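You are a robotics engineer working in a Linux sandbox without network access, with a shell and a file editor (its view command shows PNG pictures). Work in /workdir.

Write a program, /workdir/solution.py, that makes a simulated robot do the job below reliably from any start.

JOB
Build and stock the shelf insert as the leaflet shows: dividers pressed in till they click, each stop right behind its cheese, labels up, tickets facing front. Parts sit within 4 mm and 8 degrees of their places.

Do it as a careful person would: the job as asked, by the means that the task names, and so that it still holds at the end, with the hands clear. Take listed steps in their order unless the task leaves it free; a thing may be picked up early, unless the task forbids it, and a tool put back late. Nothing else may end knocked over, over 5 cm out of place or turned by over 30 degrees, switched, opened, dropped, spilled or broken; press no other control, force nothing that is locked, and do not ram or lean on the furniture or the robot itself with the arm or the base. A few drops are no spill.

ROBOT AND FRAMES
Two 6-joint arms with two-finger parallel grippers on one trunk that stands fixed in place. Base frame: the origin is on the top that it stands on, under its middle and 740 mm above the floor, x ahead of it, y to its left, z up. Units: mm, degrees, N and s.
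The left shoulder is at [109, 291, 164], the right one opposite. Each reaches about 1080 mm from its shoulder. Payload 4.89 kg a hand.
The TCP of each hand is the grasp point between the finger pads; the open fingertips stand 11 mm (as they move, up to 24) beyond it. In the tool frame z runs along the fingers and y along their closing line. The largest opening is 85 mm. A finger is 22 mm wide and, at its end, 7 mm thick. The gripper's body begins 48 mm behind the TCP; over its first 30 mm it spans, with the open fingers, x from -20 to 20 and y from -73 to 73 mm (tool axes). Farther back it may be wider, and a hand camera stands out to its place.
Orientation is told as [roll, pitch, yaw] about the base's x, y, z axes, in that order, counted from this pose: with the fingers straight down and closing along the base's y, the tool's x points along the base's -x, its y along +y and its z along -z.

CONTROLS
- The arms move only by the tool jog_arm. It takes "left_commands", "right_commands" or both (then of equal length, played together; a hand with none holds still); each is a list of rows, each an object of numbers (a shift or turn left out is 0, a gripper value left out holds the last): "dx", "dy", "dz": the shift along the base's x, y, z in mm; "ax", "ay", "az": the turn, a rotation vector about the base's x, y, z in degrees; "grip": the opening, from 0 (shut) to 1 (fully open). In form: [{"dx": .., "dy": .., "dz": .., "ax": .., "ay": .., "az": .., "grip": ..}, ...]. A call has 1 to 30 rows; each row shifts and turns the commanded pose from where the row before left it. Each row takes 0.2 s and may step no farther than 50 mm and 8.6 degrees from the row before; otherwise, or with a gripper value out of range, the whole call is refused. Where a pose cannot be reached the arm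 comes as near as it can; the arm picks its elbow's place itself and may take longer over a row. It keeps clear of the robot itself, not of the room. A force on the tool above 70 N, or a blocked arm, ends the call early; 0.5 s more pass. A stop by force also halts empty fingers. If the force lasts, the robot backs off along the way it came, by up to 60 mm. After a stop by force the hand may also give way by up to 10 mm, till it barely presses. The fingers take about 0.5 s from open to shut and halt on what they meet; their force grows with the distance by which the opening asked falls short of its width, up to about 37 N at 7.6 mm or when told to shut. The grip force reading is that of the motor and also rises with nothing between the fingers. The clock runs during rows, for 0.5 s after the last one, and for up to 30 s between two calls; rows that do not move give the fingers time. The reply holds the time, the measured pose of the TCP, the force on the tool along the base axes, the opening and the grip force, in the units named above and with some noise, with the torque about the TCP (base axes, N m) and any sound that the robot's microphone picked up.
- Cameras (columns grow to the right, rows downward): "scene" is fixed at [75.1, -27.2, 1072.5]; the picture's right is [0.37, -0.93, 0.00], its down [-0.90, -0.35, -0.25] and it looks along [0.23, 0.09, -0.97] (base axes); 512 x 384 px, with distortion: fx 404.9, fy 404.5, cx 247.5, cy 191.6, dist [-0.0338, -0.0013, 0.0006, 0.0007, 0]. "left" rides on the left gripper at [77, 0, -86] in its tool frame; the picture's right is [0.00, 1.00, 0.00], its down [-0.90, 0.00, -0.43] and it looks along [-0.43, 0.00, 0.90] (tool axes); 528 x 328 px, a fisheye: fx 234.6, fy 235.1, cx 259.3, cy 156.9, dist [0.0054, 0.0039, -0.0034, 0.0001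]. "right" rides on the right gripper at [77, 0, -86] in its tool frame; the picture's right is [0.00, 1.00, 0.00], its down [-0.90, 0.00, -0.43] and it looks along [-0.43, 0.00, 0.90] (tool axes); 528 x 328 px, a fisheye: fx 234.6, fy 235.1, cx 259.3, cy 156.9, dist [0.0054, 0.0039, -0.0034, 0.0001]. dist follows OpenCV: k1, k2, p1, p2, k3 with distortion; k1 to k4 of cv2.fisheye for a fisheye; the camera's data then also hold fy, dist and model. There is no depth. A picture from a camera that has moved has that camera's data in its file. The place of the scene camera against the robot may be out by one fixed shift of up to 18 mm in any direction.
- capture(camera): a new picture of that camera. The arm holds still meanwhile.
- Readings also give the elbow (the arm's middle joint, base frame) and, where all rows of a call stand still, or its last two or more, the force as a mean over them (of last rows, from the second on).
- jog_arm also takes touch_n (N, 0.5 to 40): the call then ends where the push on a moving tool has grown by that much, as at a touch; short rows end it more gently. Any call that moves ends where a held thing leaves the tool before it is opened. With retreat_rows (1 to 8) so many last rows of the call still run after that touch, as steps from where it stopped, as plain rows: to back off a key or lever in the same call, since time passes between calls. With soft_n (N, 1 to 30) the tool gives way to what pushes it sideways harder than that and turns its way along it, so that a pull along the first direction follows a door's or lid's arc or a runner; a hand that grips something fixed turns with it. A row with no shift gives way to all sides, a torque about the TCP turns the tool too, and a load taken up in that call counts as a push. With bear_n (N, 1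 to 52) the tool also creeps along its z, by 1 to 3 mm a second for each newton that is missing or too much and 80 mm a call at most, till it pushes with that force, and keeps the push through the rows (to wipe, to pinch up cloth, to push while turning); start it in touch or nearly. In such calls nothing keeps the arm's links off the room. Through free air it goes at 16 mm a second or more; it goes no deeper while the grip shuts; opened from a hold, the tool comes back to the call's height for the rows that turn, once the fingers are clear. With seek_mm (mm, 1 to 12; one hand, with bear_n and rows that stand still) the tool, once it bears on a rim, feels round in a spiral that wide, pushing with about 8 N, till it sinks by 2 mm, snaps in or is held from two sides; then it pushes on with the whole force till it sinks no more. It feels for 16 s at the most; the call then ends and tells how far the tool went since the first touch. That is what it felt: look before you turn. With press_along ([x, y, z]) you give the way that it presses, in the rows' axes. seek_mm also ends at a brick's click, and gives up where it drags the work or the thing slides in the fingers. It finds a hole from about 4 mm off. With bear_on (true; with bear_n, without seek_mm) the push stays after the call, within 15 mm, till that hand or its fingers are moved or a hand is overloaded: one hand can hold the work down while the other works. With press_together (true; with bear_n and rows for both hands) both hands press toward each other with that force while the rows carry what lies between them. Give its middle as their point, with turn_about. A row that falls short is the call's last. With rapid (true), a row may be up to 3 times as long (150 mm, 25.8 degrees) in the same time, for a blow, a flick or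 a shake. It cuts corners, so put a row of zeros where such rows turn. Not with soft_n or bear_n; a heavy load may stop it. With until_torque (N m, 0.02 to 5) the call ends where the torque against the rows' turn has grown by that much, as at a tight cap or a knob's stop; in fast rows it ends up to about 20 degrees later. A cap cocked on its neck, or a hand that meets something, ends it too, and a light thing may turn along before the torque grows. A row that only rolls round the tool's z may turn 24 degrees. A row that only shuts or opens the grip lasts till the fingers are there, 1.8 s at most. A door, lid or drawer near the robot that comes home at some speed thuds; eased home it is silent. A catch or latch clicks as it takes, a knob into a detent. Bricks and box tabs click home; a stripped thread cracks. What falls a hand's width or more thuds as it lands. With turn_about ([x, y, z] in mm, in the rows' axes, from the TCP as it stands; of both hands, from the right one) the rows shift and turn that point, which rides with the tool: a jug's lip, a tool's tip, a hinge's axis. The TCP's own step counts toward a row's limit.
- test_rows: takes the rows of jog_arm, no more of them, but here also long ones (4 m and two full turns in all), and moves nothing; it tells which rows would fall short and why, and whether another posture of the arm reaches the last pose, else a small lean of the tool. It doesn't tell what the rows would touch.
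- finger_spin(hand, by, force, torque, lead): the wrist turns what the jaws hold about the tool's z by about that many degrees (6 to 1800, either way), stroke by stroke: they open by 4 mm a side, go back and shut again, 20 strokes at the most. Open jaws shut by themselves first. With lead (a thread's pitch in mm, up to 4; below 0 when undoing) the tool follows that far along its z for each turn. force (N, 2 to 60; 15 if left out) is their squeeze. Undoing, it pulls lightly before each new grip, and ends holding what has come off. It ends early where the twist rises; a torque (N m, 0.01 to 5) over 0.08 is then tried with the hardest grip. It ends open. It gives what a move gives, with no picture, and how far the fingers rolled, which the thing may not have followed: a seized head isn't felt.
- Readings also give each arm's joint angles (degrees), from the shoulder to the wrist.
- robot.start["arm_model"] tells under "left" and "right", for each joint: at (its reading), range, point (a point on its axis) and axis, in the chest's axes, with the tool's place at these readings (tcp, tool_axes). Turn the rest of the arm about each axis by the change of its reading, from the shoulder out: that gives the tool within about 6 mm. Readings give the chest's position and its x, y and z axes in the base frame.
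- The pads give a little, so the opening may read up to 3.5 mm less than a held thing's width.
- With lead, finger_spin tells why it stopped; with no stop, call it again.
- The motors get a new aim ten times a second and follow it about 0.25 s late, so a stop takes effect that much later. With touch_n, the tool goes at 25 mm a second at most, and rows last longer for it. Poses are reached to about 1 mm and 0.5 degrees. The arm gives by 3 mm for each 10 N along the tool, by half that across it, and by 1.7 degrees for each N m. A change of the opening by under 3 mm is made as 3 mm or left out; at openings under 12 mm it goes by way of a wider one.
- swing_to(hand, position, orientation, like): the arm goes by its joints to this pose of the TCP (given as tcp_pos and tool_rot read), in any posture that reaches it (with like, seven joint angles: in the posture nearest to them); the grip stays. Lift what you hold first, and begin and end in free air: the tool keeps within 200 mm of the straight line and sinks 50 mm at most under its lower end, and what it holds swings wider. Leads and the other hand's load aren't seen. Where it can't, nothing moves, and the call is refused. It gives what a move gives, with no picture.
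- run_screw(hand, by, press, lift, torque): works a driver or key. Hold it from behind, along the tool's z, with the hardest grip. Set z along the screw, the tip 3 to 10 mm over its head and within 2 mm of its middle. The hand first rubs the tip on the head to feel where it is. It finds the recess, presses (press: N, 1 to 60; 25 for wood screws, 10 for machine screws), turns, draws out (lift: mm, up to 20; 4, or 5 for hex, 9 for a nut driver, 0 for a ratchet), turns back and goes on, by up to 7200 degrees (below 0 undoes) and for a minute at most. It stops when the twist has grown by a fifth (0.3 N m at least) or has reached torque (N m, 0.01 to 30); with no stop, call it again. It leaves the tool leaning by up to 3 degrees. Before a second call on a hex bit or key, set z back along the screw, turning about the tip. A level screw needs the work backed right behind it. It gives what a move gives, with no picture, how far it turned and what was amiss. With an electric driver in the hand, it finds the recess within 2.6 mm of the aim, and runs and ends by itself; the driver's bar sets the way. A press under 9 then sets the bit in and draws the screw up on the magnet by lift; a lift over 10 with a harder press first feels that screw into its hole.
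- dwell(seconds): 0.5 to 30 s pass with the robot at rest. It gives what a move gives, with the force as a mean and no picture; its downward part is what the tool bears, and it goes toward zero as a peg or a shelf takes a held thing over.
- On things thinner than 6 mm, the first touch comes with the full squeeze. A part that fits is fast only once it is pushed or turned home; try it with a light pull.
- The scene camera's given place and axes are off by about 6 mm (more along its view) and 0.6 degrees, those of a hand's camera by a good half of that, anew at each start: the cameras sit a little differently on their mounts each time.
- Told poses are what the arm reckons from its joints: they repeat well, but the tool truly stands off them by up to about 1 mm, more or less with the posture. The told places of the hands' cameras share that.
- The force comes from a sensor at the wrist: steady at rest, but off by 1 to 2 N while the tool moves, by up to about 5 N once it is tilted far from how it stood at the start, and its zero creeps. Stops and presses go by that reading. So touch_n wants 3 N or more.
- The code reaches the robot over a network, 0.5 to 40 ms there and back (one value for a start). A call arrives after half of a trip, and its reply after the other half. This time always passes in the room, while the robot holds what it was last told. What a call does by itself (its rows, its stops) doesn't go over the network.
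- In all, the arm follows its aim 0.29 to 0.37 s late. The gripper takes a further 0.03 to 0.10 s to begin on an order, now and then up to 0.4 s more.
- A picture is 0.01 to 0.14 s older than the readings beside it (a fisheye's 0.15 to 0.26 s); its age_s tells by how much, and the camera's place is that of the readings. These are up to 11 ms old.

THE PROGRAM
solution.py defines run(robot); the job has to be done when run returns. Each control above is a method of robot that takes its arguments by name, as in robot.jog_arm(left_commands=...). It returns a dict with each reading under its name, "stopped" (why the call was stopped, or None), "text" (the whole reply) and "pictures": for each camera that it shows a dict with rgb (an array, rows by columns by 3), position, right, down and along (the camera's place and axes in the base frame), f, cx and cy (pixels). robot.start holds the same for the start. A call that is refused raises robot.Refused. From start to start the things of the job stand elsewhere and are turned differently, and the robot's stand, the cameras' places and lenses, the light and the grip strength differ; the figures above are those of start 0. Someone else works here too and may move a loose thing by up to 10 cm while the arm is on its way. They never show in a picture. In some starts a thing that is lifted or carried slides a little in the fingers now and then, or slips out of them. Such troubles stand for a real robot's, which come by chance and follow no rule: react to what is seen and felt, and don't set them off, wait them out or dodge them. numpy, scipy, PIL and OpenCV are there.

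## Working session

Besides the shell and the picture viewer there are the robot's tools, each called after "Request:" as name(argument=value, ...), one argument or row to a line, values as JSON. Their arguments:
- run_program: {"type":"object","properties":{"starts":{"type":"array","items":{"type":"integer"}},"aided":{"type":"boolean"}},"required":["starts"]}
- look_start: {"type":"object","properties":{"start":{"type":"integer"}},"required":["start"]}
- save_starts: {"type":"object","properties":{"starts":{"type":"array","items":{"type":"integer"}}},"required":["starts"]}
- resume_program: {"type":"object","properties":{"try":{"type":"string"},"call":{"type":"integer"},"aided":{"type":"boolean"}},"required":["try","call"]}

Start 0 reads:
t: 0.0
left_tcp_pos: [454.8, 426.8, 279.9]
left_tool_rot: [0.0, 0.0, 0.0]
left_wrist_force: [0.0, 0.0, 0.0]
left_moment: [0.0, 0.0, 0.0]
left_width: 85.2
left_grasp_force: 0.1
left_joint angles: [-20.8, -16.0, 0.0, 113.5, 97.4, 90.0, -20.8]
left_elbow: [-47.1, 372.0, 572.0]
right_tcp_pos: [653.2, -281.7, 272.1]
right_tool_rot: [0.0, 0.0, 0.1]
right_wrist_force: [0.0, 0.0, 0.0]
right_moment: [0.0, 0.0, 0.0]
right_width: 85.2
right_grasp_force: 0.0
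right_joint angles: [0.4, 14.6, 0.0, 84.4, 99.0, 90.0, 0.3]
right_elbow: [167.1, -412.2, 575.3]
chest position: [-0.1, -0.1, 164.0]
chest axes: [[1.0, 0.0, 0.0], [0.0, 1.0, 0.0], [0.0, 0.0, 1.0]]
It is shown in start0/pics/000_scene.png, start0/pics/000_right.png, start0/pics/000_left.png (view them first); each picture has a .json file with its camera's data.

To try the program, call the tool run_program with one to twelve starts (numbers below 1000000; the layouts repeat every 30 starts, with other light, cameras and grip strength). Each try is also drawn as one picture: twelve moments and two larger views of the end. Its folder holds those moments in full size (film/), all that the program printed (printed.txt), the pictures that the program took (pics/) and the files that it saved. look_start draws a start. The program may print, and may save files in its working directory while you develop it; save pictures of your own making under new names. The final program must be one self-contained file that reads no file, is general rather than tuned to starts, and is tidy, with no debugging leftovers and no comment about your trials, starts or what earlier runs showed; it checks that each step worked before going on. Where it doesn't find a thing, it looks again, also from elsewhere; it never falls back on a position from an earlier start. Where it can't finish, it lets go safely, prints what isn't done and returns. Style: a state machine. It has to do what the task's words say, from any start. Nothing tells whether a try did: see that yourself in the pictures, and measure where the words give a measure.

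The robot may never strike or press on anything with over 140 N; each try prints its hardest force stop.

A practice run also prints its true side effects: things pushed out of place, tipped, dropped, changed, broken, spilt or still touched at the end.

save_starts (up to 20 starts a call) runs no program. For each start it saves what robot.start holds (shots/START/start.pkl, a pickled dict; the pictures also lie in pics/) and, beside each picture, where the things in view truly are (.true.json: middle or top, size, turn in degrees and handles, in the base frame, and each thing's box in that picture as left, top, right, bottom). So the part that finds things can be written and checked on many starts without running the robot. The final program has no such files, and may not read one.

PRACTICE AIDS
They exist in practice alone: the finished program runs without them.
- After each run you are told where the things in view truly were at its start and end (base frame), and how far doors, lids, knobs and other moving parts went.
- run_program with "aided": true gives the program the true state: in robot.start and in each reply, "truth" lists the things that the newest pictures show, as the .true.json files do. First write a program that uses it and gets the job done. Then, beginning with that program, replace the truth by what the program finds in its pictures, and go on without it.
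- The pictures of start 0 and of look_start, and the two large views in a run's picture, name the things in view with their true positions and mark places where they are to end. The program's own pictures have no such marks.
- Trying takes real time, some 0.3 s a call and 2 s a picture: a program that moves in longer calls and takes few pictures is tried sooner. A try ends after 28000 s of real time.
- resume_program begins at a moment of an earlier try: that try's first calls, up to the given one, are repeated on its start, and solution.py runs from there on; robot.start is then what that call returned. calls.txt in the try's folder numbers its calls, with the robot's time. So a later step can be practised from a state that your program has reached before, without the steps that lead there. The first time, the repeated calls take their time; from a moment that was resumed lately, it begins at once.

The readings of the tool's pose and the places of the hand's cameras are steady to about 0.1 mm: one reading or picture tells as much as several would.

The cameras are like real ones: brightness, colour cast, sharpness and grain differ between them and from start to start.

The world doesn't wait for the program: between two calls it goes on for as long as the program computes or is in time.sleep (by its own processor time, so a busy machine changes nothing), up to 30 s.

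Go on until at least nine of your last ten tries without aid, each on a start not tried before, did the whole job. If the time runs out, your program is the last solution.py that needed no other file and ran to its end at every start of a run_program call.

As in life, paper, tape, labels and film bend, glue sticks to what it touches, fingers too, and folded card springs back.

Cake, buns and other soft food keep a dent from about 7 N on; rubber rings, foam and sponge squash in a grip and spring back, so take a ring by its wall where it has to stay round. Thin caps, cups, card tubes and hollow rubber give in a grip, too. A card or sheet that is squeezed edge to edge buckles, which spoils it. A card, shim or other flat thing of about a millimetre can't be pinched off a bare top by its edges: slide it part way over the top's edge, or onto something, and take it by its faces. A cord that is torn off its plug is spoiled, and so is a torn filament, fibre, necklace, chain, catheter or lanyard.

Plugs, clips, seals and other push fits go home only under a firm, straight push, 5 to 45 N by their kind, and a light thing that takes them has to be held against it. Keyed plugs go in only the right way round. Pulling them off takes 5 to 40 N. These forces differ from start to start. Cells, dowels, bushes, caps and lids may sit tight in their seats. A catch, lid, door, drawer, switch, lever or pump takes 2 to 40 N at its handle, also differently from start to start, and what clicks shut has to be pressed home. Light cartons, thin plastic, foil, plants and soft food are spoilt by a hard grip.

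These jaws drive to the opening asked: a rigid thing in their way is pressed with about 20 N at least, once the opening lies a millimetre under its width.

```bash
cd /workdir; ls -laR . | head -50; cat start0/pics/*.json
```

```text
.:
total 16
drwxr-xr-x  4 agent agent 4096 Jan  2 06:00 .
drwxr-xr-x 22 root  root  4096 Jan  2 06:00 ..
drwxr-xr-x  2 agent agent 4096 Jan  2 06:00 pics
drwxr-xr-x  3 agent agent 4096 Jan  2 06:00 start0

./pics:
total 8
drwxr-xr-x 2 agent agent 4096 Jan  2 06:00 .
drwxr-xr-x 4 agent agent 4096 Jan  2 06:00 ..

./start0:
total 12
drwxr-xr-x 3 agent agent 4096 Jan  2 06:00 .
drwxr-xr-x 4 agent agent 4096 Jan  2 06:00 ..
drwxr-xr-x 2 agent agent 4096 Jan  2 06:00 pics

./start0/pics:
total 788
drwxr-xr-x 2 agent agent   4096 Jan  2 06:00 .
drwxr-xr-x 3 agent agent   4096 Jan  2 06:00 ..
-rw-r--r-- 1 agent agent    270 Jan  1  1970 000_left.json
-rw-r--r-- 1 agent agent 229702 Jan  1  1970 000_left.png
-rw-r--r-- 1 agent agent    268 Jan  1  1970 000_right.json
-rw-r--r-- 1 agent agent 233709 Jan  1  1970 000_right.png
-rw-r--r-- 1 agent agent    272 Jan  1  1970 000_scene.json
-rw-r--r-- 1 agent agent 313546 Jan  1  1970 000_scene.png
{"position": [377.5, 426.4, 366.1], "right": [-0.0009, 1.0, -0.0006], "down": [0.9018, 0.0011, 0.4323], "along": [0.4323, -0.0002, -0.9018], "f": 234.6, "cx": 259.3, "cy": 156.9, "fy": 235.1, "dist": [0.0054, 0.0039, -0.0034, 0.0001], "model": "fisheye", "age_s": 0.219}{"position": [576.7, -282.7, 358.3], "right": [-0.0011, 1.0, 0.0001], "down": [0.9017, 0.001, 0.4325], "along": [0.4325, 0.0006, -0.9017], "f": 234.6, "cx": 259.3, "cy": 156.9, "fy": 235.1, "dist": [0.0054, 0.0039, -0.0034, 0.0001], "model": "fisheye", "age_s": 0.163}{"position": [75.1, -27.2, 1072.5], "right": [0.3661, -0.9306, 0.0], "down": [-0.9013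, -0.3546, -0.2487], "along": [0.2314, 0.091, -0.9686], "f": 404.9, "cx": 247.5, "cy": 191.6, "fy": 404.5, "dist": [-0.0338, -0.0013, 0.0006, 0.0007, 0], "model": "radial", "age_s": 0.02}
```

View /workdir/start0/pics/000_scene.png

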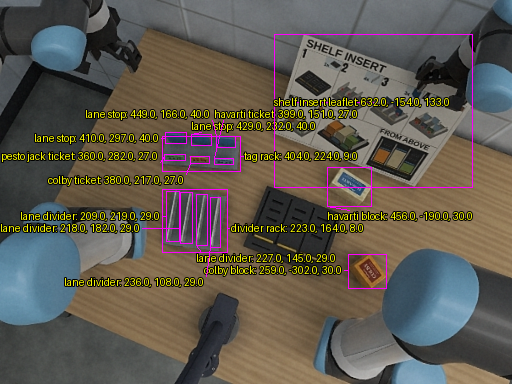

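View /workdir/start0/pics/000_right.png

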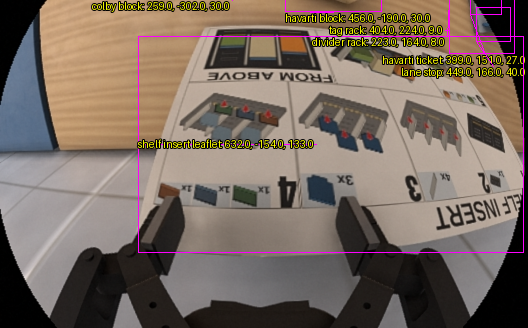

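View /workdir/start0/pics/000_left.png

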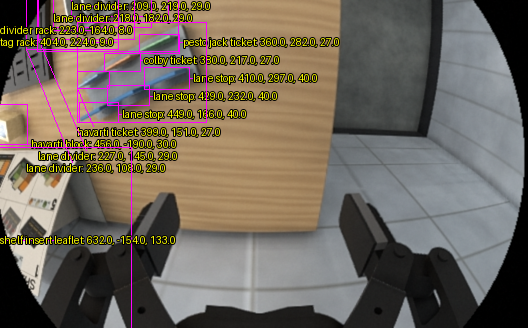

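Request:
save_starts(
  starts=[0,1,2,3,4,5,6,7,8,9,10,11,12,13,14,15,16,17,18,19],
)

```text
shots/0: start.pkl, pics/000_scene.true.json, pics/000_right.true.json, pics/000_left.true.json
shots/1: start.pkl, pics/000_scene.true.json, pics/000_right.true.json, pics/000_left.true.json
shots/2: start.pkl, pics/000_scene.true.json, pics/000_right.true.json, pics/000_left.true.json
shots/3: start.pkl, pics/000_scene.true.json, pics/000_right.true.json, pics/000_left.true.json
shots/4: start.pkl, pics/000_scene.true.json, pics/000_right.true.json, pics/000_left.true.json
shots/5: start.pkl, pics/000_scene.true.json, pics/000_right.true.json, pics/000_left.true.json
shots/6: start.pkl, pics/000_scene.true.json, pics/000_right.true.json, pics/000_left.true.json
shots/7: start.pkl, pics/000_scene.true.json, pics/000_right.true.json, pics/000_left.true.json
shots/8: start.pkl, pics/000_scene.true.json, pics/000_right.true.json, pics/000_left.true.json
shots/9: start.pkl, pics/000_scene.true.json, pics/000_right.true.json, pics/000_left.true.json
shots/10: start.pkl, pics/000_scene.true.json, pics/000_right.true.json, pics/000_left.true.json
shots/11: start.pkl, pics/000_scene.true.json, pics/000_right.true.json, pics/000_left.true.json
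shots/12: start.pkl, pics/000_scene.true.json, pics/000_right.true.json, pics/000_left.true.json
shots/13: start.pkl, pics/000_scene.true.json, pics/000_right.true.json, pics/000_left.true.json
shots/14: start.pkl, pics/000_scene.true.json, pics/000_right.true.json, pics/000_left.true.json
shots/15: start.pkl, pics/000_scene.true.json, pics/000_right.true.json, pics/000_left.true.json
shots/16: start.pkl, pics/000_scene.true.json, pics/000_right.true.json, pics/000_left.true.json
shots/17: start.pkl, pics/000_scene.true.json, pics/000_right.true.json, pics/000_left.true.json
shots/18: start.pkl, pics/000_scene.true.json, pics/000_right.true.json, pics/000_left.true.json
shots/19: start.pkl, pics/000_scene.true.json, pics/000_right.true.json, pics/000_left.true.json
```

```bash
cd /workdir; ls -R shots | head -40; cat shots/0/pics/*scene*.true.json; nproc; free -g; python3 -c "import cv2,scipy,numpy,sys;print(cv2.__version__,scipy.__version__,numpy.__version__,sys.version)"; pip list 2>/dev/null
```

```text
shots:
0
1
10
11
12
13
14
15
16
17
18
19
2
3
4
5
6
7
8
9

shots/0:
pics
start.pkl

shots/0/pics:
000_left.json
000_left.png
000_left.true.json
000_right.json
000_right.png
000_right.true.json
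000_scene.json
000_scene.png
000_scene.true.json

shots/1:
pics
start.pkl
{"time_s": 0.0, "things": [{"name": "lane stop", "centre": [410.0, 297.0, 40.0], "size": [50.0, 6.0, 68.0], "yaw": -73.0, "tilt": 0, "foot_top_z": [6.0, 74.0], "box": [165, 132, 186, 143]}, {"name": "colby ticket", "centre": [380.0, 217.0, 27.0], "size": [50.0, 3.0, 42.0], "yaw": -73.0, "tilt": 0, "foot_top_z": [6.0, 48.0], "box": [190, 156, 209, 163]}, {"name": "colby block", "centre": [259.0, -302.0, 30.0], "size": [71.0, 53.0, 60.0], "yaw": 56.0, "tilt": 0, "foot_top_z": [0.0, 60.0], "box": [348, 254, 386, 288]}, {"name": "lane stop", "centre": [429.0, 232.0, 40.0], "size": [50.0, 6.0, 68.0], "yaw": -73.0, "tilt": 0, "foot_top_z": [6.0, 74.0], "box": [191, 134, 211, 145]}, {"name": "havarti ticket", "centre": [399.0, 151.0, 27.0], "size": [50.0, 3.0, 42.0], "yaw": -73.0, "tilt": 0, "foot_top_z": [6.0, 48.0], "box": [214, 158, 233, 164]}, {"name": "havarti block", "centre": [456.0, -190.0, 30.0], "size": [96.0, 53.0, 60.0], "yaw": 78.0, "tilt": 0, "foot_top_z": [0.0, 60.0], "box": [327, 167, 371, 206]}, {"name": "lane stop", "centre": [449.0, 166.0, 40.0], "size": [50.0, 6.0, 68.0], "yaw": -73.0, "tilt": 0, "foot_top_z": [6.0, 74.0], "box": [216, 136, 235, 147]}, {"name": "pesto jack ticket", "centre": [360.0, 282.0, 27.0], "size": [50.0, 3.0, 42.0], "yaw": -73.0, "tilt": 0, "foot_top_z": [6.0, 48.0], "box": [164, 154, 185, 160]}, {"name": "lane divider", "centre": [209.0, 219.0, 29.0], "size": [4.0, 130.0, 46.0], "yaw": -76.0, "tilt": 0, "foot_top_z": [6.0, 52.0], "box": [166, 191, 179, 241]}, {"name": "lane divider", "centre": [218.0, 182.0, 29.0], "size": [4.0, 130.0, 46.0], "yaw": -76.0, "tilt": 0, "foot_top_z": [6.0, 52.0], "box": [180, 192, 192, 243]}, {"name": "lane divider", "centre": [227.0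, 145.0, 29.0], "size": [4.0, 130.0, 46.0], "yaw": -76.0, "tilt": 0, "foot_top_z": [6.0, 52.0], "box": [196, 194, 207, 245]}, {"name": "lane divider", "centre": [236.0, 108.0, 29.0], "size": [4.0, 130.0, 46.0], "yaw": -76.0, "tilt": 0, "foot_top_z": [6.0, 52.0], "box": [210, 197, 220, 247]}, {"name": "shelf insert leaflet", "centre": [632.0, -154.0, 133.0], "size": [420.0, 193.0, 265.0], "yaw": -91.0, "tilt": 0, "foot_top_z": [0.0, 265.0], "box": [274, 34, 472, 187]}, {"name": "tag rack", "centre": [404.0, 224.0, 9.0], "size": [210.0, 84.0, 17.0], "yaw": -73.0, "tilt": 0, "foot_top_z": [0.0, 17.0], "box": [162, 136, 240, 171]}, {"name": "divider rack", "centre": [223.0, 164.0, 8.0], "size": [150.0, 150.0, 16.0], "yaw": -76.0, "tilt": 0, "foot_top_z": [0.0, 16.0], "box": [162, 189, 227, 252]}]}2
               total        used        free      shared  buff/cache   available
Mem:               3           0           3           0           0           3
Swap:              0           0           0
4.12.0 1.16.1 2.3.5 3.13.15 (main, Aug  5 2026, 12:25:43) [GCC 15.3.0]
```

Request:
save_starts(
  starts=[20,21,22,23,24,25,26,27,28,29],
)

```text
shots/20: start.pkl, pics/000_scene.true.json, pics/000_right.true.json, pics/000_left.true.json
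shots/21: start.pkl, pics/000_scene.true.json, pics/000_right.true.json, pics/000_left.true.json
shots/22: start.pkl, pics/000_scene.true.json, pics/000_right.true.json, pics/000_left.true.json
shots/23: start.pkl, pics/000_scene.true.json, pics/000_right.true.json, pics/000_left.true.json
shots/24: start.pkl, pics/000_scene.true.json, pics/000_right.true.json, pics/000_left.true.json
shots/25: start.pkl, pics/000_scene.true.json, pics/000_right.true.json, pics/000_left.true.json
shots/26: start.pkl, pics/000_scene.true.json, pics/000_right.true.json, pics/000_left.true.json
shots/27: start.pkl, pics/000_scene.true.json, pics/000_right.true.json, pics/000_left.true.json
shots/28: start.pkl, pics/000_scene.true.json, pics/000_right.true.json, pics/000_left.true.json
shots/29: start.pkl, pics/000_scene.true.json, pics/000_right.true.json, pics/000_left.true.json
```

```bash
cd /workdir; mkdir -p tmp; python3 -c "
import pickle,pprint
s=pickle.load(open('shots/0/start.pkl','rb'))
for k,v in s.items():
    if k=='pictures':
        for c,p in v.items(): print(c,{a:(b if a!='rgb' else b.shape) for a,b in p.items()})
    else: print(k,v)
from PIL import Image
for c in ['scene','right','left']:
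    im=Image.open(f'shots/0/pics/000_{c}.png'); im.resize((im.width*3,im.height*3),Image.LANCZOS).save(f'tmp/{c}.png')
"
```

```text
stopped None
text t: 0.0
left_tcp_pos: [454.8, 426.8, 279.9]
left_tool_rot: [0.0, 0.0, 0.0]
left_wrist_force: [0.0, 0.0, 0.0]
left_moment: [0.0, 0.0, 0.0]
left_width: 85.2
left_grasp_force: 0.1
left_joint angles: [-20.8, -16.0, 0.0, 113.5, 97.4, 90.0, -20.8]
left_elbow: [-47.1, 372.0, 572.0]
right_tcp_pos: [653.2, -281.7, 272.1]
right_tool_rot: [0.0, 0.0, 0.1]
right_wrist_force: [0.0, 0.0, 0.0]
right_moment: [0.0, 0.0, 0.0]
right_width: 85.2
right_grasp_force: 0.0
right_joint angles: [0.4, 14.6, 0.0, 84.4, 99.0, 90.0, 0.3]
right_elbow: [167.1, -412.2, 575.3]
chest position: [-0.1, -0.1, 164.0]
chest axes: [[1.0, 0.0, 0.0], [0.0, 1.0, 0.0], [0.0, 0.0, 1.0]]
t 0.0
left_tcp_pos [454.8, 426.8, 279.9]
left_tool_rot [0.0, 0.0, 0.0]
left_wrist_force [0.0, 0.0, 0.0]
left_moment [0.0, 0.0, 0.0]
left_width 85.2
left_grasp_force 0.1
left_joint angles [-20.8, -16.0, 0.0, 113.5, 97.4, 90.0, -20.8]
left_elbow [-47.1, 372.0, 572.0]
right_tcp_pos [653.2, -281.7, 272.1]
right_tool_rot [0.0, 0.0, 0.1]
right_wrist_force [0.0, 0.0, 0.0]
right_moment [0.0, 0.0, 0.0]
right_width 85.2
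right_grasp_force 0.0
right_joint angles [0.4, 14.6, 0.0, 84.4, 99.0, 90.0, 0.3]
right_elbow [167.1, -412.2, 575.3]
chest position [-0.1, -0.1, 164.0]
chest axes [[1.0, 0.0, 0.0], [0.0, 1.0, 0.0], [0.0, 0.0, 1.0]]
scene {'position': array([  75.1,  -27.2, 1072.5]), 'right': array([ 0.3661, -0.9306,  0.    ]), 'down': array([-0.9013, -0.3546, -0.2487]), 'along': array([ 0.2314,  0.091 , -0.9686]), 'f': 404.9, 'cx': 247.5, 'cy': 191.6, 'fy': 404.5, 'dist': array([-0.0338, -0.0013,  0.0006,  0.0007,  0.    ]), 'model': 'radial', 'age_s': 0.02, 'rgb': (384, 512, 3)}
right {'position': array([ 576.7, -282.7,  358.3]), 'right': array([-1.1e-03,  1.0e+00,  1.0e-04]), 'down': array([0.9017, 0.001 , 0.4325]), 'along': array([ 4.325e-01,  6.000e-04, -9.017e-01]), 'f': 234.6, 'cx': 259.3, 'cy': 156.9, 'fy': 235.1, 'dist': array([ 0.0054,  0.0039, -0.0034,  0.0001]), 'model': 'fisheye', 'age_s': 0.163, 'rgb': (328, 528, 3)}
left {'position': array([377.5, 426.4, 366.1]), 'right': array([-9.e-04,  1.e+00, -6.e-04]), 'down': array([0.9018, 0.0011, 0.4323]), 'along': array([ 4.323e-01, -2.000e-04, -9.018e-01]), 'f': 234.6, 'cx': 259.3, 'cy': 156.9, 'fy': 235.1, 'dist': array([ 0.0054,  0.0039, -0.0034,  0.0001]), 'model': 'fisheye', 'age_s': 0.219, 'rgb': (328, 528, 3)}
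arm_model {'left': {'at': [-20.84, -16.04, 0.0, 113.45, 97.38, 89.98, -20.79], 'range': [[-170.0, 170.0], [-95.0, 112.0], [0.0, 0.0], [2.0, 164.0], [-66.0, 273.0], [-170.0, 170.0], [-175.0, 175.0]], 'point': [[60.0, 420.0, 0.0], [109.1, 291.0, 0.0], [109.1, 291.0, 0.0], [-47.3, 371.7, 408.5], [316.0, 510.0, 357.9], [361.2, 391.3, 357.9], [454.6, 426.8, 257.9]], 'axis': [[0.0, 0.0, -1.0], [-0.3557, 0.9346, 0.0], [0.0, 0.0, 0.0], [-0.3557, 0.9346, 0.0], [0.3557, -0.9346, 0.0], [0.9346, 0.3557, -0.0006], [0.0004, 0.0006, 1.0]], 'slides': [False, False, False, False, False, False, False], 'tcp': [454.6, 426.7, 115.8], 'tool_axes': [[-1.0, -0.0007, 0.0004], [-0.0007, 1.0, -0.0006], [-0.0004, -0.0006, -1.0]]}, 'right': {'at': [0.39, 14.58, 0.0, 84.39, 98.96, 89.98, 0.34], 'range': [[-170.0, 170.0], [-95.0, 112.0], [0.0, 0.0], [2.0, 164.0], [-66.0, 273.0], [-170.0, 170.0], [-175.0, 175.0]], 'point': [[60.0, -420.0, 0.0], [59.0, -282.0, 0.0], [59.0, -282.0, 0.0], [166.9, -412.3, 411.4], [554.1, -409.6, 350.2], [553.2, -282.6, 350.2], [653.2, -281.9, 250.2]], 'axis': [[0.0, 0.0, 1.0], [-0.0069, 1.0, 0.0], [0.0, 0.0, 0.0], [-0.0069, 1.0, 0.0], [0.0069, -1.0, 0.0], [-1.0, -0.0069, 0.0002], [-0.0002, 0.0003, -1.0]], 'slides': [False, False, False, False, False, False, False], 'tcp': [653.2, -281.8, 108.2], 'tool_axes': [[-1.0, -0.001, 0.0002], [-0.001, 1.0, 0.0003], [-0.0002, 0.0003, -1.0]]}}
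```

View /workdir/tmp/scene.png

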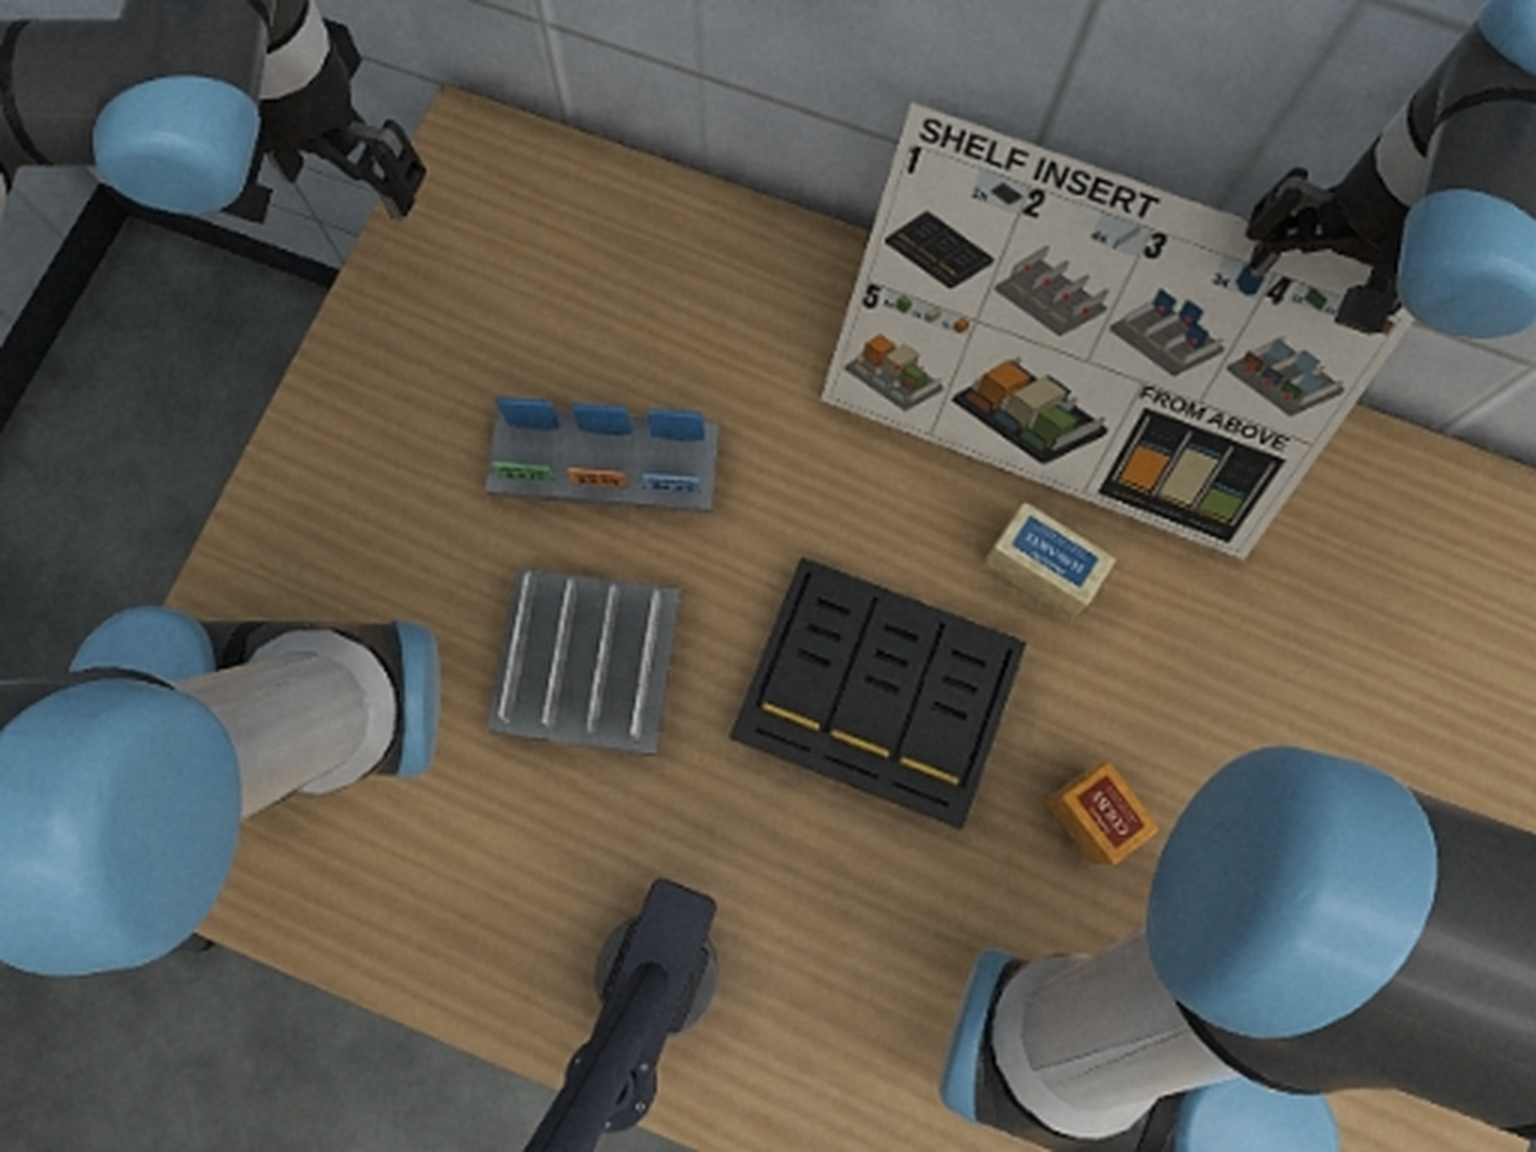

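View /workdir/tmp/right.png

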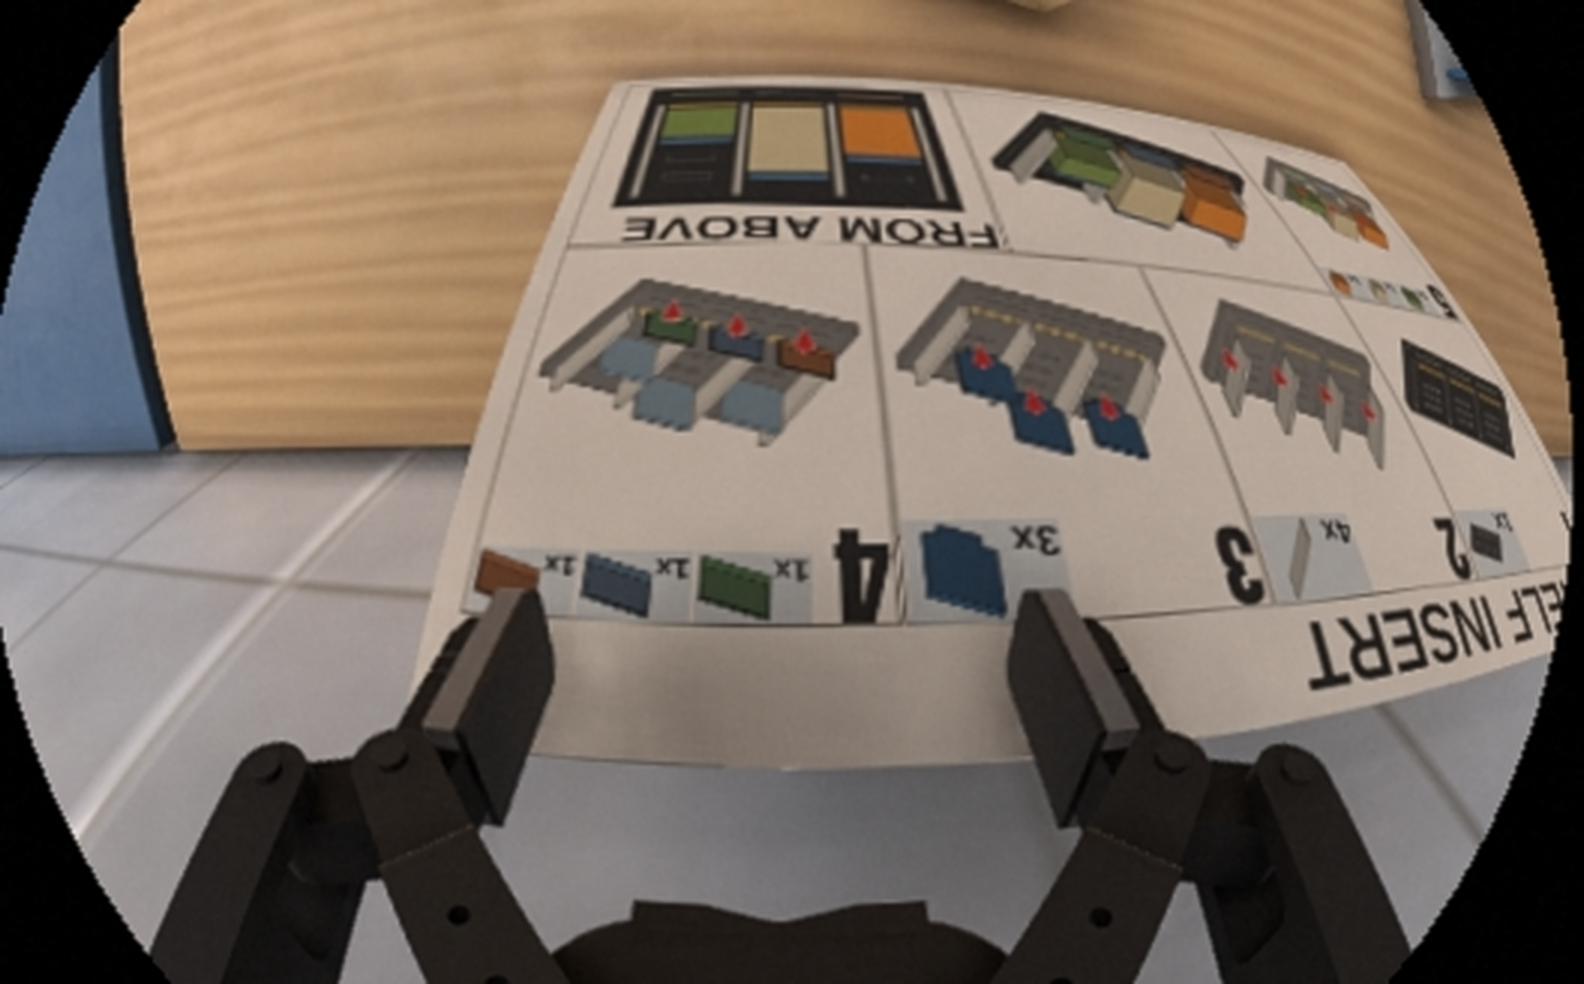

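```bash
cd /workdir; python3 -c "
from PIL import Image, ImageDraw
for g in range(5):
    M=Image.new('RGB',(512*3,384*2))
    for i in range(6):
        s=g*6+i
        im=Image.open(f'shots/{s}/pics/000_scene.png').convert('RGB')
        ImageDraw.Draw(im).text((5,5),str(s),fill=(255,255,0))
        M.paste(im,((i%3)*512,(i//3)*384))
    M.save(f'tmp/m{g}.png')
import json,pickle
for s in range(30):
    th={}
    allt=[]
    for c in ['scene','left','right']:
        for t in json.load(open(f'shots/{s}/pics/000_{c}.true.json'))['things']:
            th[(t['name'],tuple(t['centre']))]=t
    st=pickle.load(open(f'shots/{s}/start.pkl','rb'))
    print('START',s,st['left_tcp_pos'],st['left_tool_rot'],st['right_tcp_pos'],st['right_tool_rot'],st['scene']['position'] if 'scene' in st else st['pictures']['scene']['position'],st['chest position'], list(st.keys())[-6:])
    if s<8:
      for k in sorted(th): t=th[k]; print('   ',t['name'],t['centre'],t['size'],t['yaw'],t['tilt'],{a:b for a,b in t.items() if a not in ('name','centre','size','yaw','tilt','foot_top_z','box')})
"
```

```text
START 0 [454.8, 426.8, 279.9] [0.0, 0.0, 0.0] [653.2, -281.7, 272.1] [0.0, 0.0, 0.1] [  75.1  -27.2 1072.5] [-0.1, -0.1, 164.0] ['right_joint angles', 'right_elbow', 'chest position', 'chest axes', 'pictures', 'arm_model']
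    colby block [259.0, -302.0, 30.0] [71.0, 53.0, 60.0] 56.0 0 {}
    colby ticket [380.0, 217.0, 27.0] [50.0, 3.0, 42.0] -73.0 0 {}
    divider rack [223.0, 164.0, 8.0] [150.0, 150.0, 16.0] -76.0 0 {}
    havarti block [456.0, -190.0, 30.0] [96.0, 53.0, 60.0] 78.0 0 {}
    havarti ticket [399.0, 151.0, 27.0] [50.0, 3.0, 42.0] -73.0 0 {}
    lane divider [209.0, 219.0, 29.0] [4.0, 130.0, 46.0] -76.0 0 {}
    lane divider [218.0, 182.0, 29.0] [4.0, 130.0, 46.0] -76.0 0 {}
    lane divider [227.0, 145.0, 29.0] [4.0, 130.0, 46.0] -76.0 0 {}
    lane divider [236.0, 108.0, 29.0] [4.0, 130.0, 46.0] -76.0 0 {}
    lane stop [410.0, 297.0, 40.0] [50.0, 6.0, 68.0] -73.0 0 {}
    lane stop [429.0, 232.0, 40.0] [50.0, 6.0, 68.0] -73.0 0 {}
    lane stop [449.0, 166.0, 40.0] [50.0, 6.0, 68.0] -73.0 0 {}
    pesto jack ticket [360.0, 282.0, 27.0] [50.0, 3.0, 42.0] -73.0 0 {}
    shelf insert leaflet [632.0, -154.0, 133.0] [420.0, 193.0, 265.0] -91.0 0 {}
    tag rack [404.0, 224.0, 9.0] [210.0, 84.0, 17.0] -73.0 0 {}
START 1 [573.6, 526.6, 246.7] [0.0, 0.0, 0.0] [556.0, -72.8, 296.3] [0.1, -0.1, 0.0] [  23.1 -994.6  494.1] [0.1, 0.1, 164.0] ['right_joint angles', 'right_elbow', 'chest position', 'chest axes', 'pictures', 'arm_model']
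    colby block [435.0, -138.0, 30.0] [71.0, 53.0, 60.0] 173.0 0 {}
    colby ticket [375.0, 139.0, 27.0] [50.0, 3.0, 42.0] -92.0 0 {}
    havarti block [291.0, -488.0, 30.0] [96.0, 53.0, 60.0] -44.0 0 {}
    havarti ticket [373.0, 71.0, 27.0] [50.0, 3.0, 42.0] -92.0 0 {}
    lane divider [165.0, 173.0, 29.0] [4.0, 130.0, 46.0] -56.0 0 {}
    lane divider [186.0, 141.0, 29.0] [4.0, 130.0, 46.0] -56.0 0 {}
    lane divider [208.0, 110.0, 29.0] [4.0, 130.0, 46.0] -56.0 0 {}
    lane divider [229.0, 79.0, 29.0] [4.0, 130.0, 46.0] -56.0 0 {}
    lane stop [425.0, 70.0, 40.0] [50.0, 6.0, 68.0] -92.0 0 {}
    lane stop [427.0, 138.0, 40.0] [50.0, 6.0, 68.0] -92.0 0 {}
    lane stop [429.0, 206.0, 40.0] [50.0, 6.0, 68.0] -92.0 0 {}
    pesto jack block [338.0, -341.0, 30.0] [46.0, 53.0, 60.0] -88.0 0 {}
    pesto jack ticket [377.0, 207.0, 27.0] [50.0, 3.0, 42.0] -92.0 0 {}
    shelf deck [294.0, -140.0, 13.0] [216.0, 176.0, 26.0] -90.0 0 {}
    shelf insert leaflet [588.0, -238.0, 133.0] [420.0, 193.0, 265.0] -89.0 0 {}
    tag rack [401.0, 139.0, 9.0] [210.0, 84.0, 17.0] -92.0 0 {}
START 2 [576.1, 404.1, 325.7] [0.0, -0.1, 0.0] [555.6, -77.9, 316.0] [0.0, 0.0, 0.0] [  165.3 -1088.6   430.2] [-0.0, 0.1, 164.1] ['right_joint angles', 'right_elbow', 'chest position', 'chest axes', 'pictures', 'arm_model']
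    colby block [154.0, -265.0, 30.0] [71.0, 53.0, 60.0] -106.0 0 {}
    colby ticket [428.0, 158.0, 27.0] [50.0, 3.0, 42.0] -86.0 0 {}
    havarti block [422.0, -420.0, 30.0] [96.0, 53.0, 60.0] 45.0 0 {}
    havarti ticket [434.0, 90.0, 27.0] [50.0, 3.0, 42.0] -86.0 0 {}
    lane divider [180.0, 149.0, 29.0] [4.0, 130.0, 46.0] -70.0 0 {}
    lane divider [193.0, 113.0, 29.0] [4.0, 130.0, 46.0] -70.0 0 {}
    lane divider [205.0, 77.0, 29.0] [4.0, 130.0, 46.0] -70.0 0 {}
    lane divider [218.0, 41.0, 29.0] [4.0, 130.0, 46.0] -70.0 0 {}
    lane stop [475.0, 230.0, 40.0] [50.0, 6.0, 68.0] -86.0 0 {}
    lane stop [480.0, 162.0, 40.0] [50.0, 6.0, 68.0] -86.0 0 {}
    lane stop [485.0, 94.0, 40.0] [50.0, 6.0, 68.0] -86.0 0 {}
    pesto jack block [256.0, -552.0, 30.0] [46.0, 53.0, 60.0] -110.0 0 {}
    pesto jack ticket [423.0, 226.0, 27.0] [50.0, 3.0, 42.0] -86.0 0 {}
    shelf deck [344.0, -140.0, 13.0] [216.0, 176.0, 26.0] -90.0 0 {}
    shelf insert leaflet [667.0, -176.0, 133.0] [420.0, 193.0, 265.0] -87.0 0 {}
    tag rack [454.0, 160.0, 9.0] [210.0, 84.0, 17.0] -86.0 0 {}
START 3 [620.6, 355.6, 317.3] [0.0, 0.0, 0.0] [555.9, -74.8, 260.0] [-0.1, 0.1, -0.1] [   61.  -1017.7   365.8] [-0.0, 0.0, 164.1] ['right_joint angles', 'right_elbow', 'chest position', 'chest axes', 'pictures', 'arm_model']
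    colby block [310.0, -494.0, 30.0] [71.0, 53.0, 60.0] -151.0 0 {}
    colby ticket [401.0, 100.0, 27.0] [50.0, 3.0, 42.0] -89.0 0 {}
    havarti block [507.0, -134.0, 30.0] [96.0, 53.0, 60.0] 114.0 0 {}
    havarti ticket [402.0, 32.0, 27.0] [50.0, 3.0, 42.0] -89.0 0 {}
    lane divider [254.0, 66.0, 29.0] [4.0, 130.0, 46.0] -96.0 0 {}
    lane divider [258.0, 104.0, 29.0] [4.0, 130.0, 46.0] -96.0 0 {}
    lane divider [262.0, 142.0, 29.0] [4.0, 130.0, 46.0] -96.0 0 {}
    lane divider [266.0, 180.0, 29.0] [4.0, 130.0, 46.0] -96.0 0 {}
    lane stop [452.0, 168.0, 40.0] [50.0, 6.0, 68.0] -89.0 0 {}
    lane stop [453.0, 100.0, 40.0] [50.0, 6.0, 68.0] -89.0 0 {}
    lane stop [454.0, 32.0, 40.0] [50.0, 6.0, 68.0] -89.0 0 {}
    pesto jack block [497.0, -325.0, 30.0] [46.0, 53.0, 60.0] -48.0 0 {}
    pesto jack ticket [400.0, 168.0, 27.0] [50.0, 3.0, 42.0] -89.0 0 {}
    shelf deck [344.0, -140.0, 13.0] [216.0, 176.0, 26.0] -90.0 0 {}
    shelf insert leaflet [673.0, -187.0, 133.0] [420.0, 193.0, 265.0] -90.0 0 {}
    tag rack [427.0, 100.0, 9.0] [210.0, 84.0, 17.0] -89.0 0 {}
START 4 [573.7, 352.1, 332.0] [0.0, 0.0, 0.0] [542.1, -142.2, 339.4] [0.0, 0.0, 0.1] [  16.2 -833.7  425. ] [-0.1, 0.1, 164.1] ['right_joint angles', 'right_elbow', 'chest position', 'chest axes', 'pictures', 'arm_model']
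    colby block [193.0, -280.0, 30.0] [71.0, 53.0, 60.0] 178.0 0 {}
    colby ticket [449.0, 117.0, 27.0] [50.0, 3.0, 42.0] -120.0 0 {}
    havarti block [516.0, -98.0, 30.0] [96.0, 53.0, 60.0] -78.0 0 {}
    havarti ticket [415.0, 58.0, 27.0] [50.0, 3.0, 42.0] -120.0 0 {}
    lane divider [257.0, 187.0, 29.0] [4.0, 130.0, 46.0] -81.0 0 {}
    lane divider [263.0, 149.0, 29.0] [4.0, 130.0, 46.0] -81.0 0 {}
    lane divider [269.0, 112.0, 29.0] [4.0, 130.0, 46.0] -81.0 0 {}
    lane divider [275.0, 74.0, 29.0] [4.0, 130.0, 46.0] -81.0 0 {}
    lane stop [460.0, 32.0, 40.0] [50.0, 6.0, 68.0] -120.0 0 {}
    lane stop [494.0, 91.0, 40.0] [50.0, 6.0, 68.0] -120.0 0 {}
    lane stop [528.0, 150.0, 40.0] [50.0, 6.0, 68.0] -120.0 0 {}
    pesto jack block [483.0, -312.0, 30.0] [46.0, 53.0, 60.0] -33.0 0 {}
    pesto jack ticket [483.0, 176.0, 27.0] [50.0, 3.0, 42.0] -120.0 0 {}
    shelf deck [344.0, -140.0, 13.0] [216.0, 176.0, 26.0] -90.0 0 {}
    shelf insert leaflet [674.0, -210.0, 133.0] [420.0, 193.0, 265.0] -90.0 0 {}
    tag rack [471.0, 104.0, 9.0] [210.0, 84.0, 17.0] -120.0 0 {}
START 5 [461.6, 453.5, 244.4] [0.0, 0.0, 0.1] [474.7, 3.6, 280.7] [0.0, 0.0, 0.0] [ 129.8 -707.   531.4] [0.0, -0.2, 164.1] ['right_joint angles', 'right_elbow', 'chest position', 'chest axes', 'pictures', 'arm_model']
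    colby block [74.0, -191.0, 30.0] [71.0, 53.0, 60.0] 99.0 0 {}
    colby ticket [448.0, 185.0, 27.0] [50.0, 3.0, 42.0] -79.0 0 {}
    havarti block [486.0, -8.0, 30.0] [96.0, 53.0, 60.0] -92.0 0 {}
    havarti ticket [461.0, 119.0, 27.0] [50.0, 3.0, 42.0] -79.0 0 {}
    lane divider [274.0, 241.0, 29.0] [4.0, 130.0, 46.0] -65.0 0 {}
    lane divider [290.0, 207.0, 29.0] [4.0, 130.0, 46.0] -65.0 0 {}
    lane divider [306.0, 173.0, 29.0] [4.0, 130.0, 46.0] -65.0 0 {}
    lane divider [322.0, 138.0, 29.0] [4.0, 130.0, 46.0] -65.0 0 {}
    lane stop [487.0, 262.0, 40.0] [50.0, 6.0, 68.0] -79.0 0 {}
    lane stop [499.0, 195.0, 40.0] [50.0, 6.0, 68.0] -79.0 0 {}
    lane stop [512.0, 128.0, 40.0] [50.0, 6.0, 68.0] -79.0 0 {}
    pesto jack block [429.0, -260.0, 30.0] [46.0, 53.0, 60.0] 174.0 0 {}
    pesto jack ticket [435.0, 252.0, 27.0] [50.0, 3.0, 42.0] -79.0 0 {}
    shelf deck [344.0, -90.0, 13.0] [216.0, 176.0, 26.0] -90.0 0 {}
    shelf insert leaflet [671.0, -90.0, 133.0] [420.0, 193.0, 265.0] -89.0 0 {}
    tag rack [474.0, 190.0, 9.0] [210.0, 84.0, 17.0] -79.0 0 {}
START 6 [663.6, 425.1, 282.0] [0.0, 0.0, 0.0] [552.5, -97.1, 338.9] [0.0, 0.0, 0.0] [ -25.3 -857.9  591.6] [-0.0, 0.2, 163.9] ['right_joint angles', 'right_elbow', 'chest position', 'chest axes', 'pictures', 'arm_model']
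    colby block [264.0, -341.0, 30.0] [71.0, 53.0, 60.0] 158.0 0 {}
    colby ticket [519.0, 146.0, 27.0] [50.0, 3.0, 42.0] -106.0 0 {}
    havarti block [410.0, -471.0, 30.0] [96.0, 53.0, 60.0] 2.0 0 {}
    havarti ticket [500.0, 80.0, 27.0] [50.0, 3.0, 42.0] -106.0 0 {}
    lane divider [244.0, 74.0, 29.0] [4.0, 130.0, 46.0] -117.0 0 {}
    lane divider [261.0, 107.0, 29.0] [4.0, 130.0, 46.0] -117.0 0 {}
    lane divider [279.0, 141.0, 29.0] [4.0, 130.0, 46.0] -117.0 0 {}
    lane divider [296.0, 175.0, 29.0] [4.0, 130.0, 46.0] -117.0 0 {}
    lane stop [550.0, 66.0, 40.0] [50.0, 6.0, 68.0] -106.0 0 {}
    lane stop [569.0, 131.0, 40.0] [50.0, 6.0, 68.0] -106.0 0 {}
    lane stop [588.0, 197.0, 40.0] [50.0, 6.0, 68.0] -106.0 0 {}
    pesto jack block [266.0, -440.0, 30.0] [46.0, 53.0, 60.0] -86.0 0 {}
    pesto jack ticket [538.0, 211.0, 27.0] [50.0, 3.0, 42.0] -106.0 0 {}
    shelf deck [344.0, -140.0, 13.0] [216.0, 176.0, 26.0] -90.0 0 {}
    shelf insert leaflet [642.0, -239.0, 133.0] [420.0, 193.0, 265.0] -95.0 0 {}
    tag rack [544.0, 139.0, 9.0] [210.0, 84.0, 17.0] -106.0 0 {}
START 7 [504.0, 375.1, 323.8] [0.0, 0.0, 0.0] [555.4, -79.2, 327.1] [0.0, 0.0, 0.0] [ -41.  1101.7  579.5] [0.0, -0.1, 164.0] ['right_joint angles', 'right_elbow', 'chest position', 'chest axes', 'pictures', 'arm_model']
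    colby block [292.0, -392.0, 30.0] [71.0, 53.0, 60.0] 61.0 0 {}
    colby ticket [493.0, 143.0, 27.0] [50.0, 3.0, 42.0] -92.0 0 {}
    havarti block [411.0, -301.0, 30.0] [96.0, 53.0, 60.0] 14.0 0 {}
    havarti ticket [491.0, 75.0, 27.0] [50.0, 3.0, 42.0] -92.0 0 {}
    lane divider [244.0, 70.0, 29.0] [4.0, 130.0, 46.0] -110.0 0 {}
    lane divider [257.0, 105.0, 29.0] [4.0, 130.0, 46.0] -110.0 0 {}
    lane divider [271.0, 141.0, 29.0] [4.0, 130.0, 46.0] -110.0 0 {}
    lane divider [284.0, 177.0, 29.0] [4.0, 130.0, 46.0] -110.0 0 {}
    lane stop [543.0, 73.0, 40.0] [50.0, 6.0, 68.0] -92.0 0 {}
    lane stop [545.0, 141.0, 40.0] [50.0, 6.0, 68.0] -92.0 0 {}
    lane stop [547.0, 209.0, 40.0] [50.0, 6.0, 68.0] -92.0 0 {}
    pesto jack block [419.0, -417.0, 30.0] [46.0, 53.0, 60.0] -133.0 0 {}
    pesto jack ticket [495.0, 211.0, 27.0] [50.0, 3.0, 42.0] -92.0 0 {}
    shelf deck [344.0, -140.0, 13.0] [216.0, 176.0, 26.0] -90.0 0 {}
    shelf insert leaflet [656.0, -274.0, 133.0] [420.0, 193.0, 265.0] -98.0 0 {}
    tag rack [519.0, 142.0, 9.0] [210.0, 84.0, 17.0] -92.0 0 {}
START 8 [474.5, 431.9, 276.4] [0.0, -0.1, 0.0] [473.9, 23.8, 242.6] [0.0, 0.0, 0.0] [  -58.7 -1110.7   566.3] [-0.0, 0.2, 164.1] ['right_joint angles', 'right_elbow', 'chest position', 'chest axes', 'pictures', 'arm_model']
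START 9 [474.6, 299.4, 286.7] [0.0, 0.0, 0.1] [558.7, -48.9, 309.5] [0.1, -0.1, 0.0] [  74.2 -915.1  515.1] [-0.1, -0.2, 164.2] ['right_joint angles', 'right_elbow', 'chest position', 'chest axes', 'pictures', 'arm_model']
START 10 [514.7, 395.2, 247.7] [0.0, 0.0, 0.0] [546.7, -125.2, 313.6] [0.0, -0.1, 0.0] [ -86.9 -900.6  518.8] [-0.0, -0.0, 164.0] ['right_joint angles', 'right_elbow', 'chest position', 'chest axes', 'pictures', 'arm_model']
START 11 [574.8, 446.7, 280.1] [0.0, 0.1, 0.1] [653.2, -281.4, 272.7] [0.0, -0.1, 0.1] [ 83.6 877.  378.2] [-0.0, -0.1, 164.0] ['right_joint angles', 'right_elbow', 'chest position', 'chest axes', 'pictures', 'arm_model']
START 12 [528.0, 529.3, 241.9] [0.0, 0.1, 0.1] [474.2, 25.9, 318.7] [0.0, 0.0, 0.0] [  65.3 -881.6  333.4] [0.0, -0.1, 164.0] ['right_joint angles', 'right_elbow', 'chest position', 'chest axes', 'pictures', 'arm_model']
START 13 [553.7, 501.6, 264.5] [0.1, 0.0, 0.0] [558.8, -51.1, 240.9] [0.0, 0.0, 0.0] [ -89.8 -823.4  464. ] [-0.1, -0.1, 164.2] ['right_joint angles', 'right_elbow', 'chest position', 'chest axes', 'pictures', 'arm_model']
START 14 [572.1, 454.1, 304.3] [0.0, 0.0, 0.0] [553.9, -93.2, 311.3] [0.1, -0.2, 0.0] [ 77.1 867.  530.5] [0.2, 0.1, 164.0] ['right_joint angles', 'right_elbow', 'chest position', 'chest axes', 'pictures', 'arm_model']
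START 15 [383.4, 505.0, 294.1] [0.0, 0.0, 0.0] [474.6, 1.8, 261.6] [0.0, 0.0, 0.0] [  19.  -862.6  585.2] [-0.2, -0.0, 164.0] ['right_joint angles', 'right_elbow', 'chest position', 'chest axes', 'pictures', 'arm_model']
START 16 [470.3, 363.1, 286.5] [0.0, 0.0, 0.0] [539.8, -152.6, 293.9] [0.0, 0.0, 0.0] [  86.5 -890.4  385.3] [-0.2, 0.0, 164.0] ['right_joint angles', 'right_elbow', 'chest position', 'chest axes', 'pictures', 'arm_model']
START 17 [514.7, 539.5, 310.2] [0.0, 0.1, 0.0] [559.9, -43.0, 341.1] [0.0, -0.1, 0.0] [ -48.4   95.6 1083.1] [0.0, -0.1, 164.0] ['right_joint angles', 'right_elbow', 'chest position', 'chest axes', 'pictures', 'arm_model']
START 18 [558.1, 415.0, 244.6] [0.0, 0.0, 0.0] [653.4, -282.0, 271.8] [0.0, 0.0, 0.0] [ 129.8 -780.8  424.7] [0.1, 0.2, 164.1] ['right_joint angles', 'right_elbow', 'chest position', 'chest axes', 'pictures', 'arm_model']
START 19 [607.1, 507.9, 317.3] [-0.1, 0.1, 0.0] [474.3, -19.4, 338.1] [0.0, 0.0, 0.0] [ -13.2  -15.9 1140.9] [0.2, -0.0, 163.9] ['right_joint angles', 'right_elbow', 'chest position', 'chest axes', 'pictures', 'arm_model']
START 20 [462.6, 414.3, 257.5] [0.0, 0.0, 0.0] [554.4, -83.5, 304.0] [0.1, 0.0, 0.0] [ 248.7 -921.9  366.3] [0.1, 0.0, 164.0] ['right_joint angles', 'right_elbow', 'chest position', 'chest axes', 'pictures', 'arm_model']
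START 21 [606.8, 492.0, 241.6] [0.0, 0.0, 0.0] [547.7, -122.0, 242.1] [0.0, 0.0, 0.0] [-19.6 935.2 432.8] [0.0, -0.2, 164.0] ['right_joint angles', 'right_elbow', 'chest position', 'chest axes', 'pictures', 'arm_model']
START 22 [627.3, 495.5, 335.3] [0.1, 0.0, 0.0] [653.1, -282.3, 271.9] [0.0, 0.0, 0.0] [ -55.7 -940.3  406.6] [-0.1, 0.0, 164.1] ['right_joint angles', 'right_elbow', 'chest position', 'chest axes', 'pictures', 'arm_model']
START 23 [594.9, 304.8, 327.3] [0.0, 0.0, 0.0] [545.0, -133.8, 310.0] [0.0, 0.0, 0.1] [ 211.7 -945.9  355.2] [0.1, -0.0, 164.0] ['right_joint angles', 'right_elbow', 'chest position', 'chest axes', 'pictures', 'arm_model']
START 24 [495.0, 406.5, 345.7] [0.0, 0.0, 0.0] [545.1, -135.1, 346.0] [0.0, 0.0, 0.0] [  88.2  -40.9 1129.1] [-0.1, -0.1, 163.9] ['right_joint angles', 'right_elbow', 'chest position', 'chest axes', 'pictures', 'arm_model']
START 25 [527.6, 491.4, 263.0] [0.0, -0.1, 0.0] [560.9, -9.8, 303.5] [0.0, 0.0, 0.0] [ -50.7 1223.1  608.3] [-0.2, 0.1, 164.0] ['right_joint angles', 'right_elbow', 'chest position', 'chest axes', 'pictures', 'arm_model']
START 26 [543.5, 240.9, 276.5] [0.0, 0.0, 0.0] [653.4, -281.9, 272.0] [0.0, 0.0, 0.1] [ 28.1 667.7 384.2] [0.0, -0.2, 164.0] ['right_joint angles', 'right_elbow', 'chest position', 'chest axes', 'pictures', 'arm_model']
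START 27 [567.5, 338.6, 302.2] [0.0, 0.0, 0.0] [555.4, -82.7, 339.5] [0.0, -0.1, 0.0] [   7.2 -912.   335. ] [-0.2, 0.2, 164.0] ['right_joint angles', 'right_elbow', 'chest position', 'chest axes', 'pictures', 'arm_model']
START 28 [527.2, 321.0, 340.5] [0.0, 0.0, 0.0] [548.1, -121.4, 274.6] [0.0, -0.1, 0.0] [  -17.8 -1189.6   692.5] [0.0, 0.2, 164.0] ['right_joint angles', 'right_elbow', 'chest position', 'chest axes', 'pictures', 'arm_model']
START 29 [442.8, 518.0, 256.9] [0.0, 0.0, 0.0] [470.5, 63.9, 252.3] [-0.1, 0.0, 0.1] [ -544.6 -1578.8  1418.7] [-0.0, -0.1, 164.0] ['right_joint angles', 'right_elbow', 'chest position', 'chest axes', 'pictures', 'arm_model']
```

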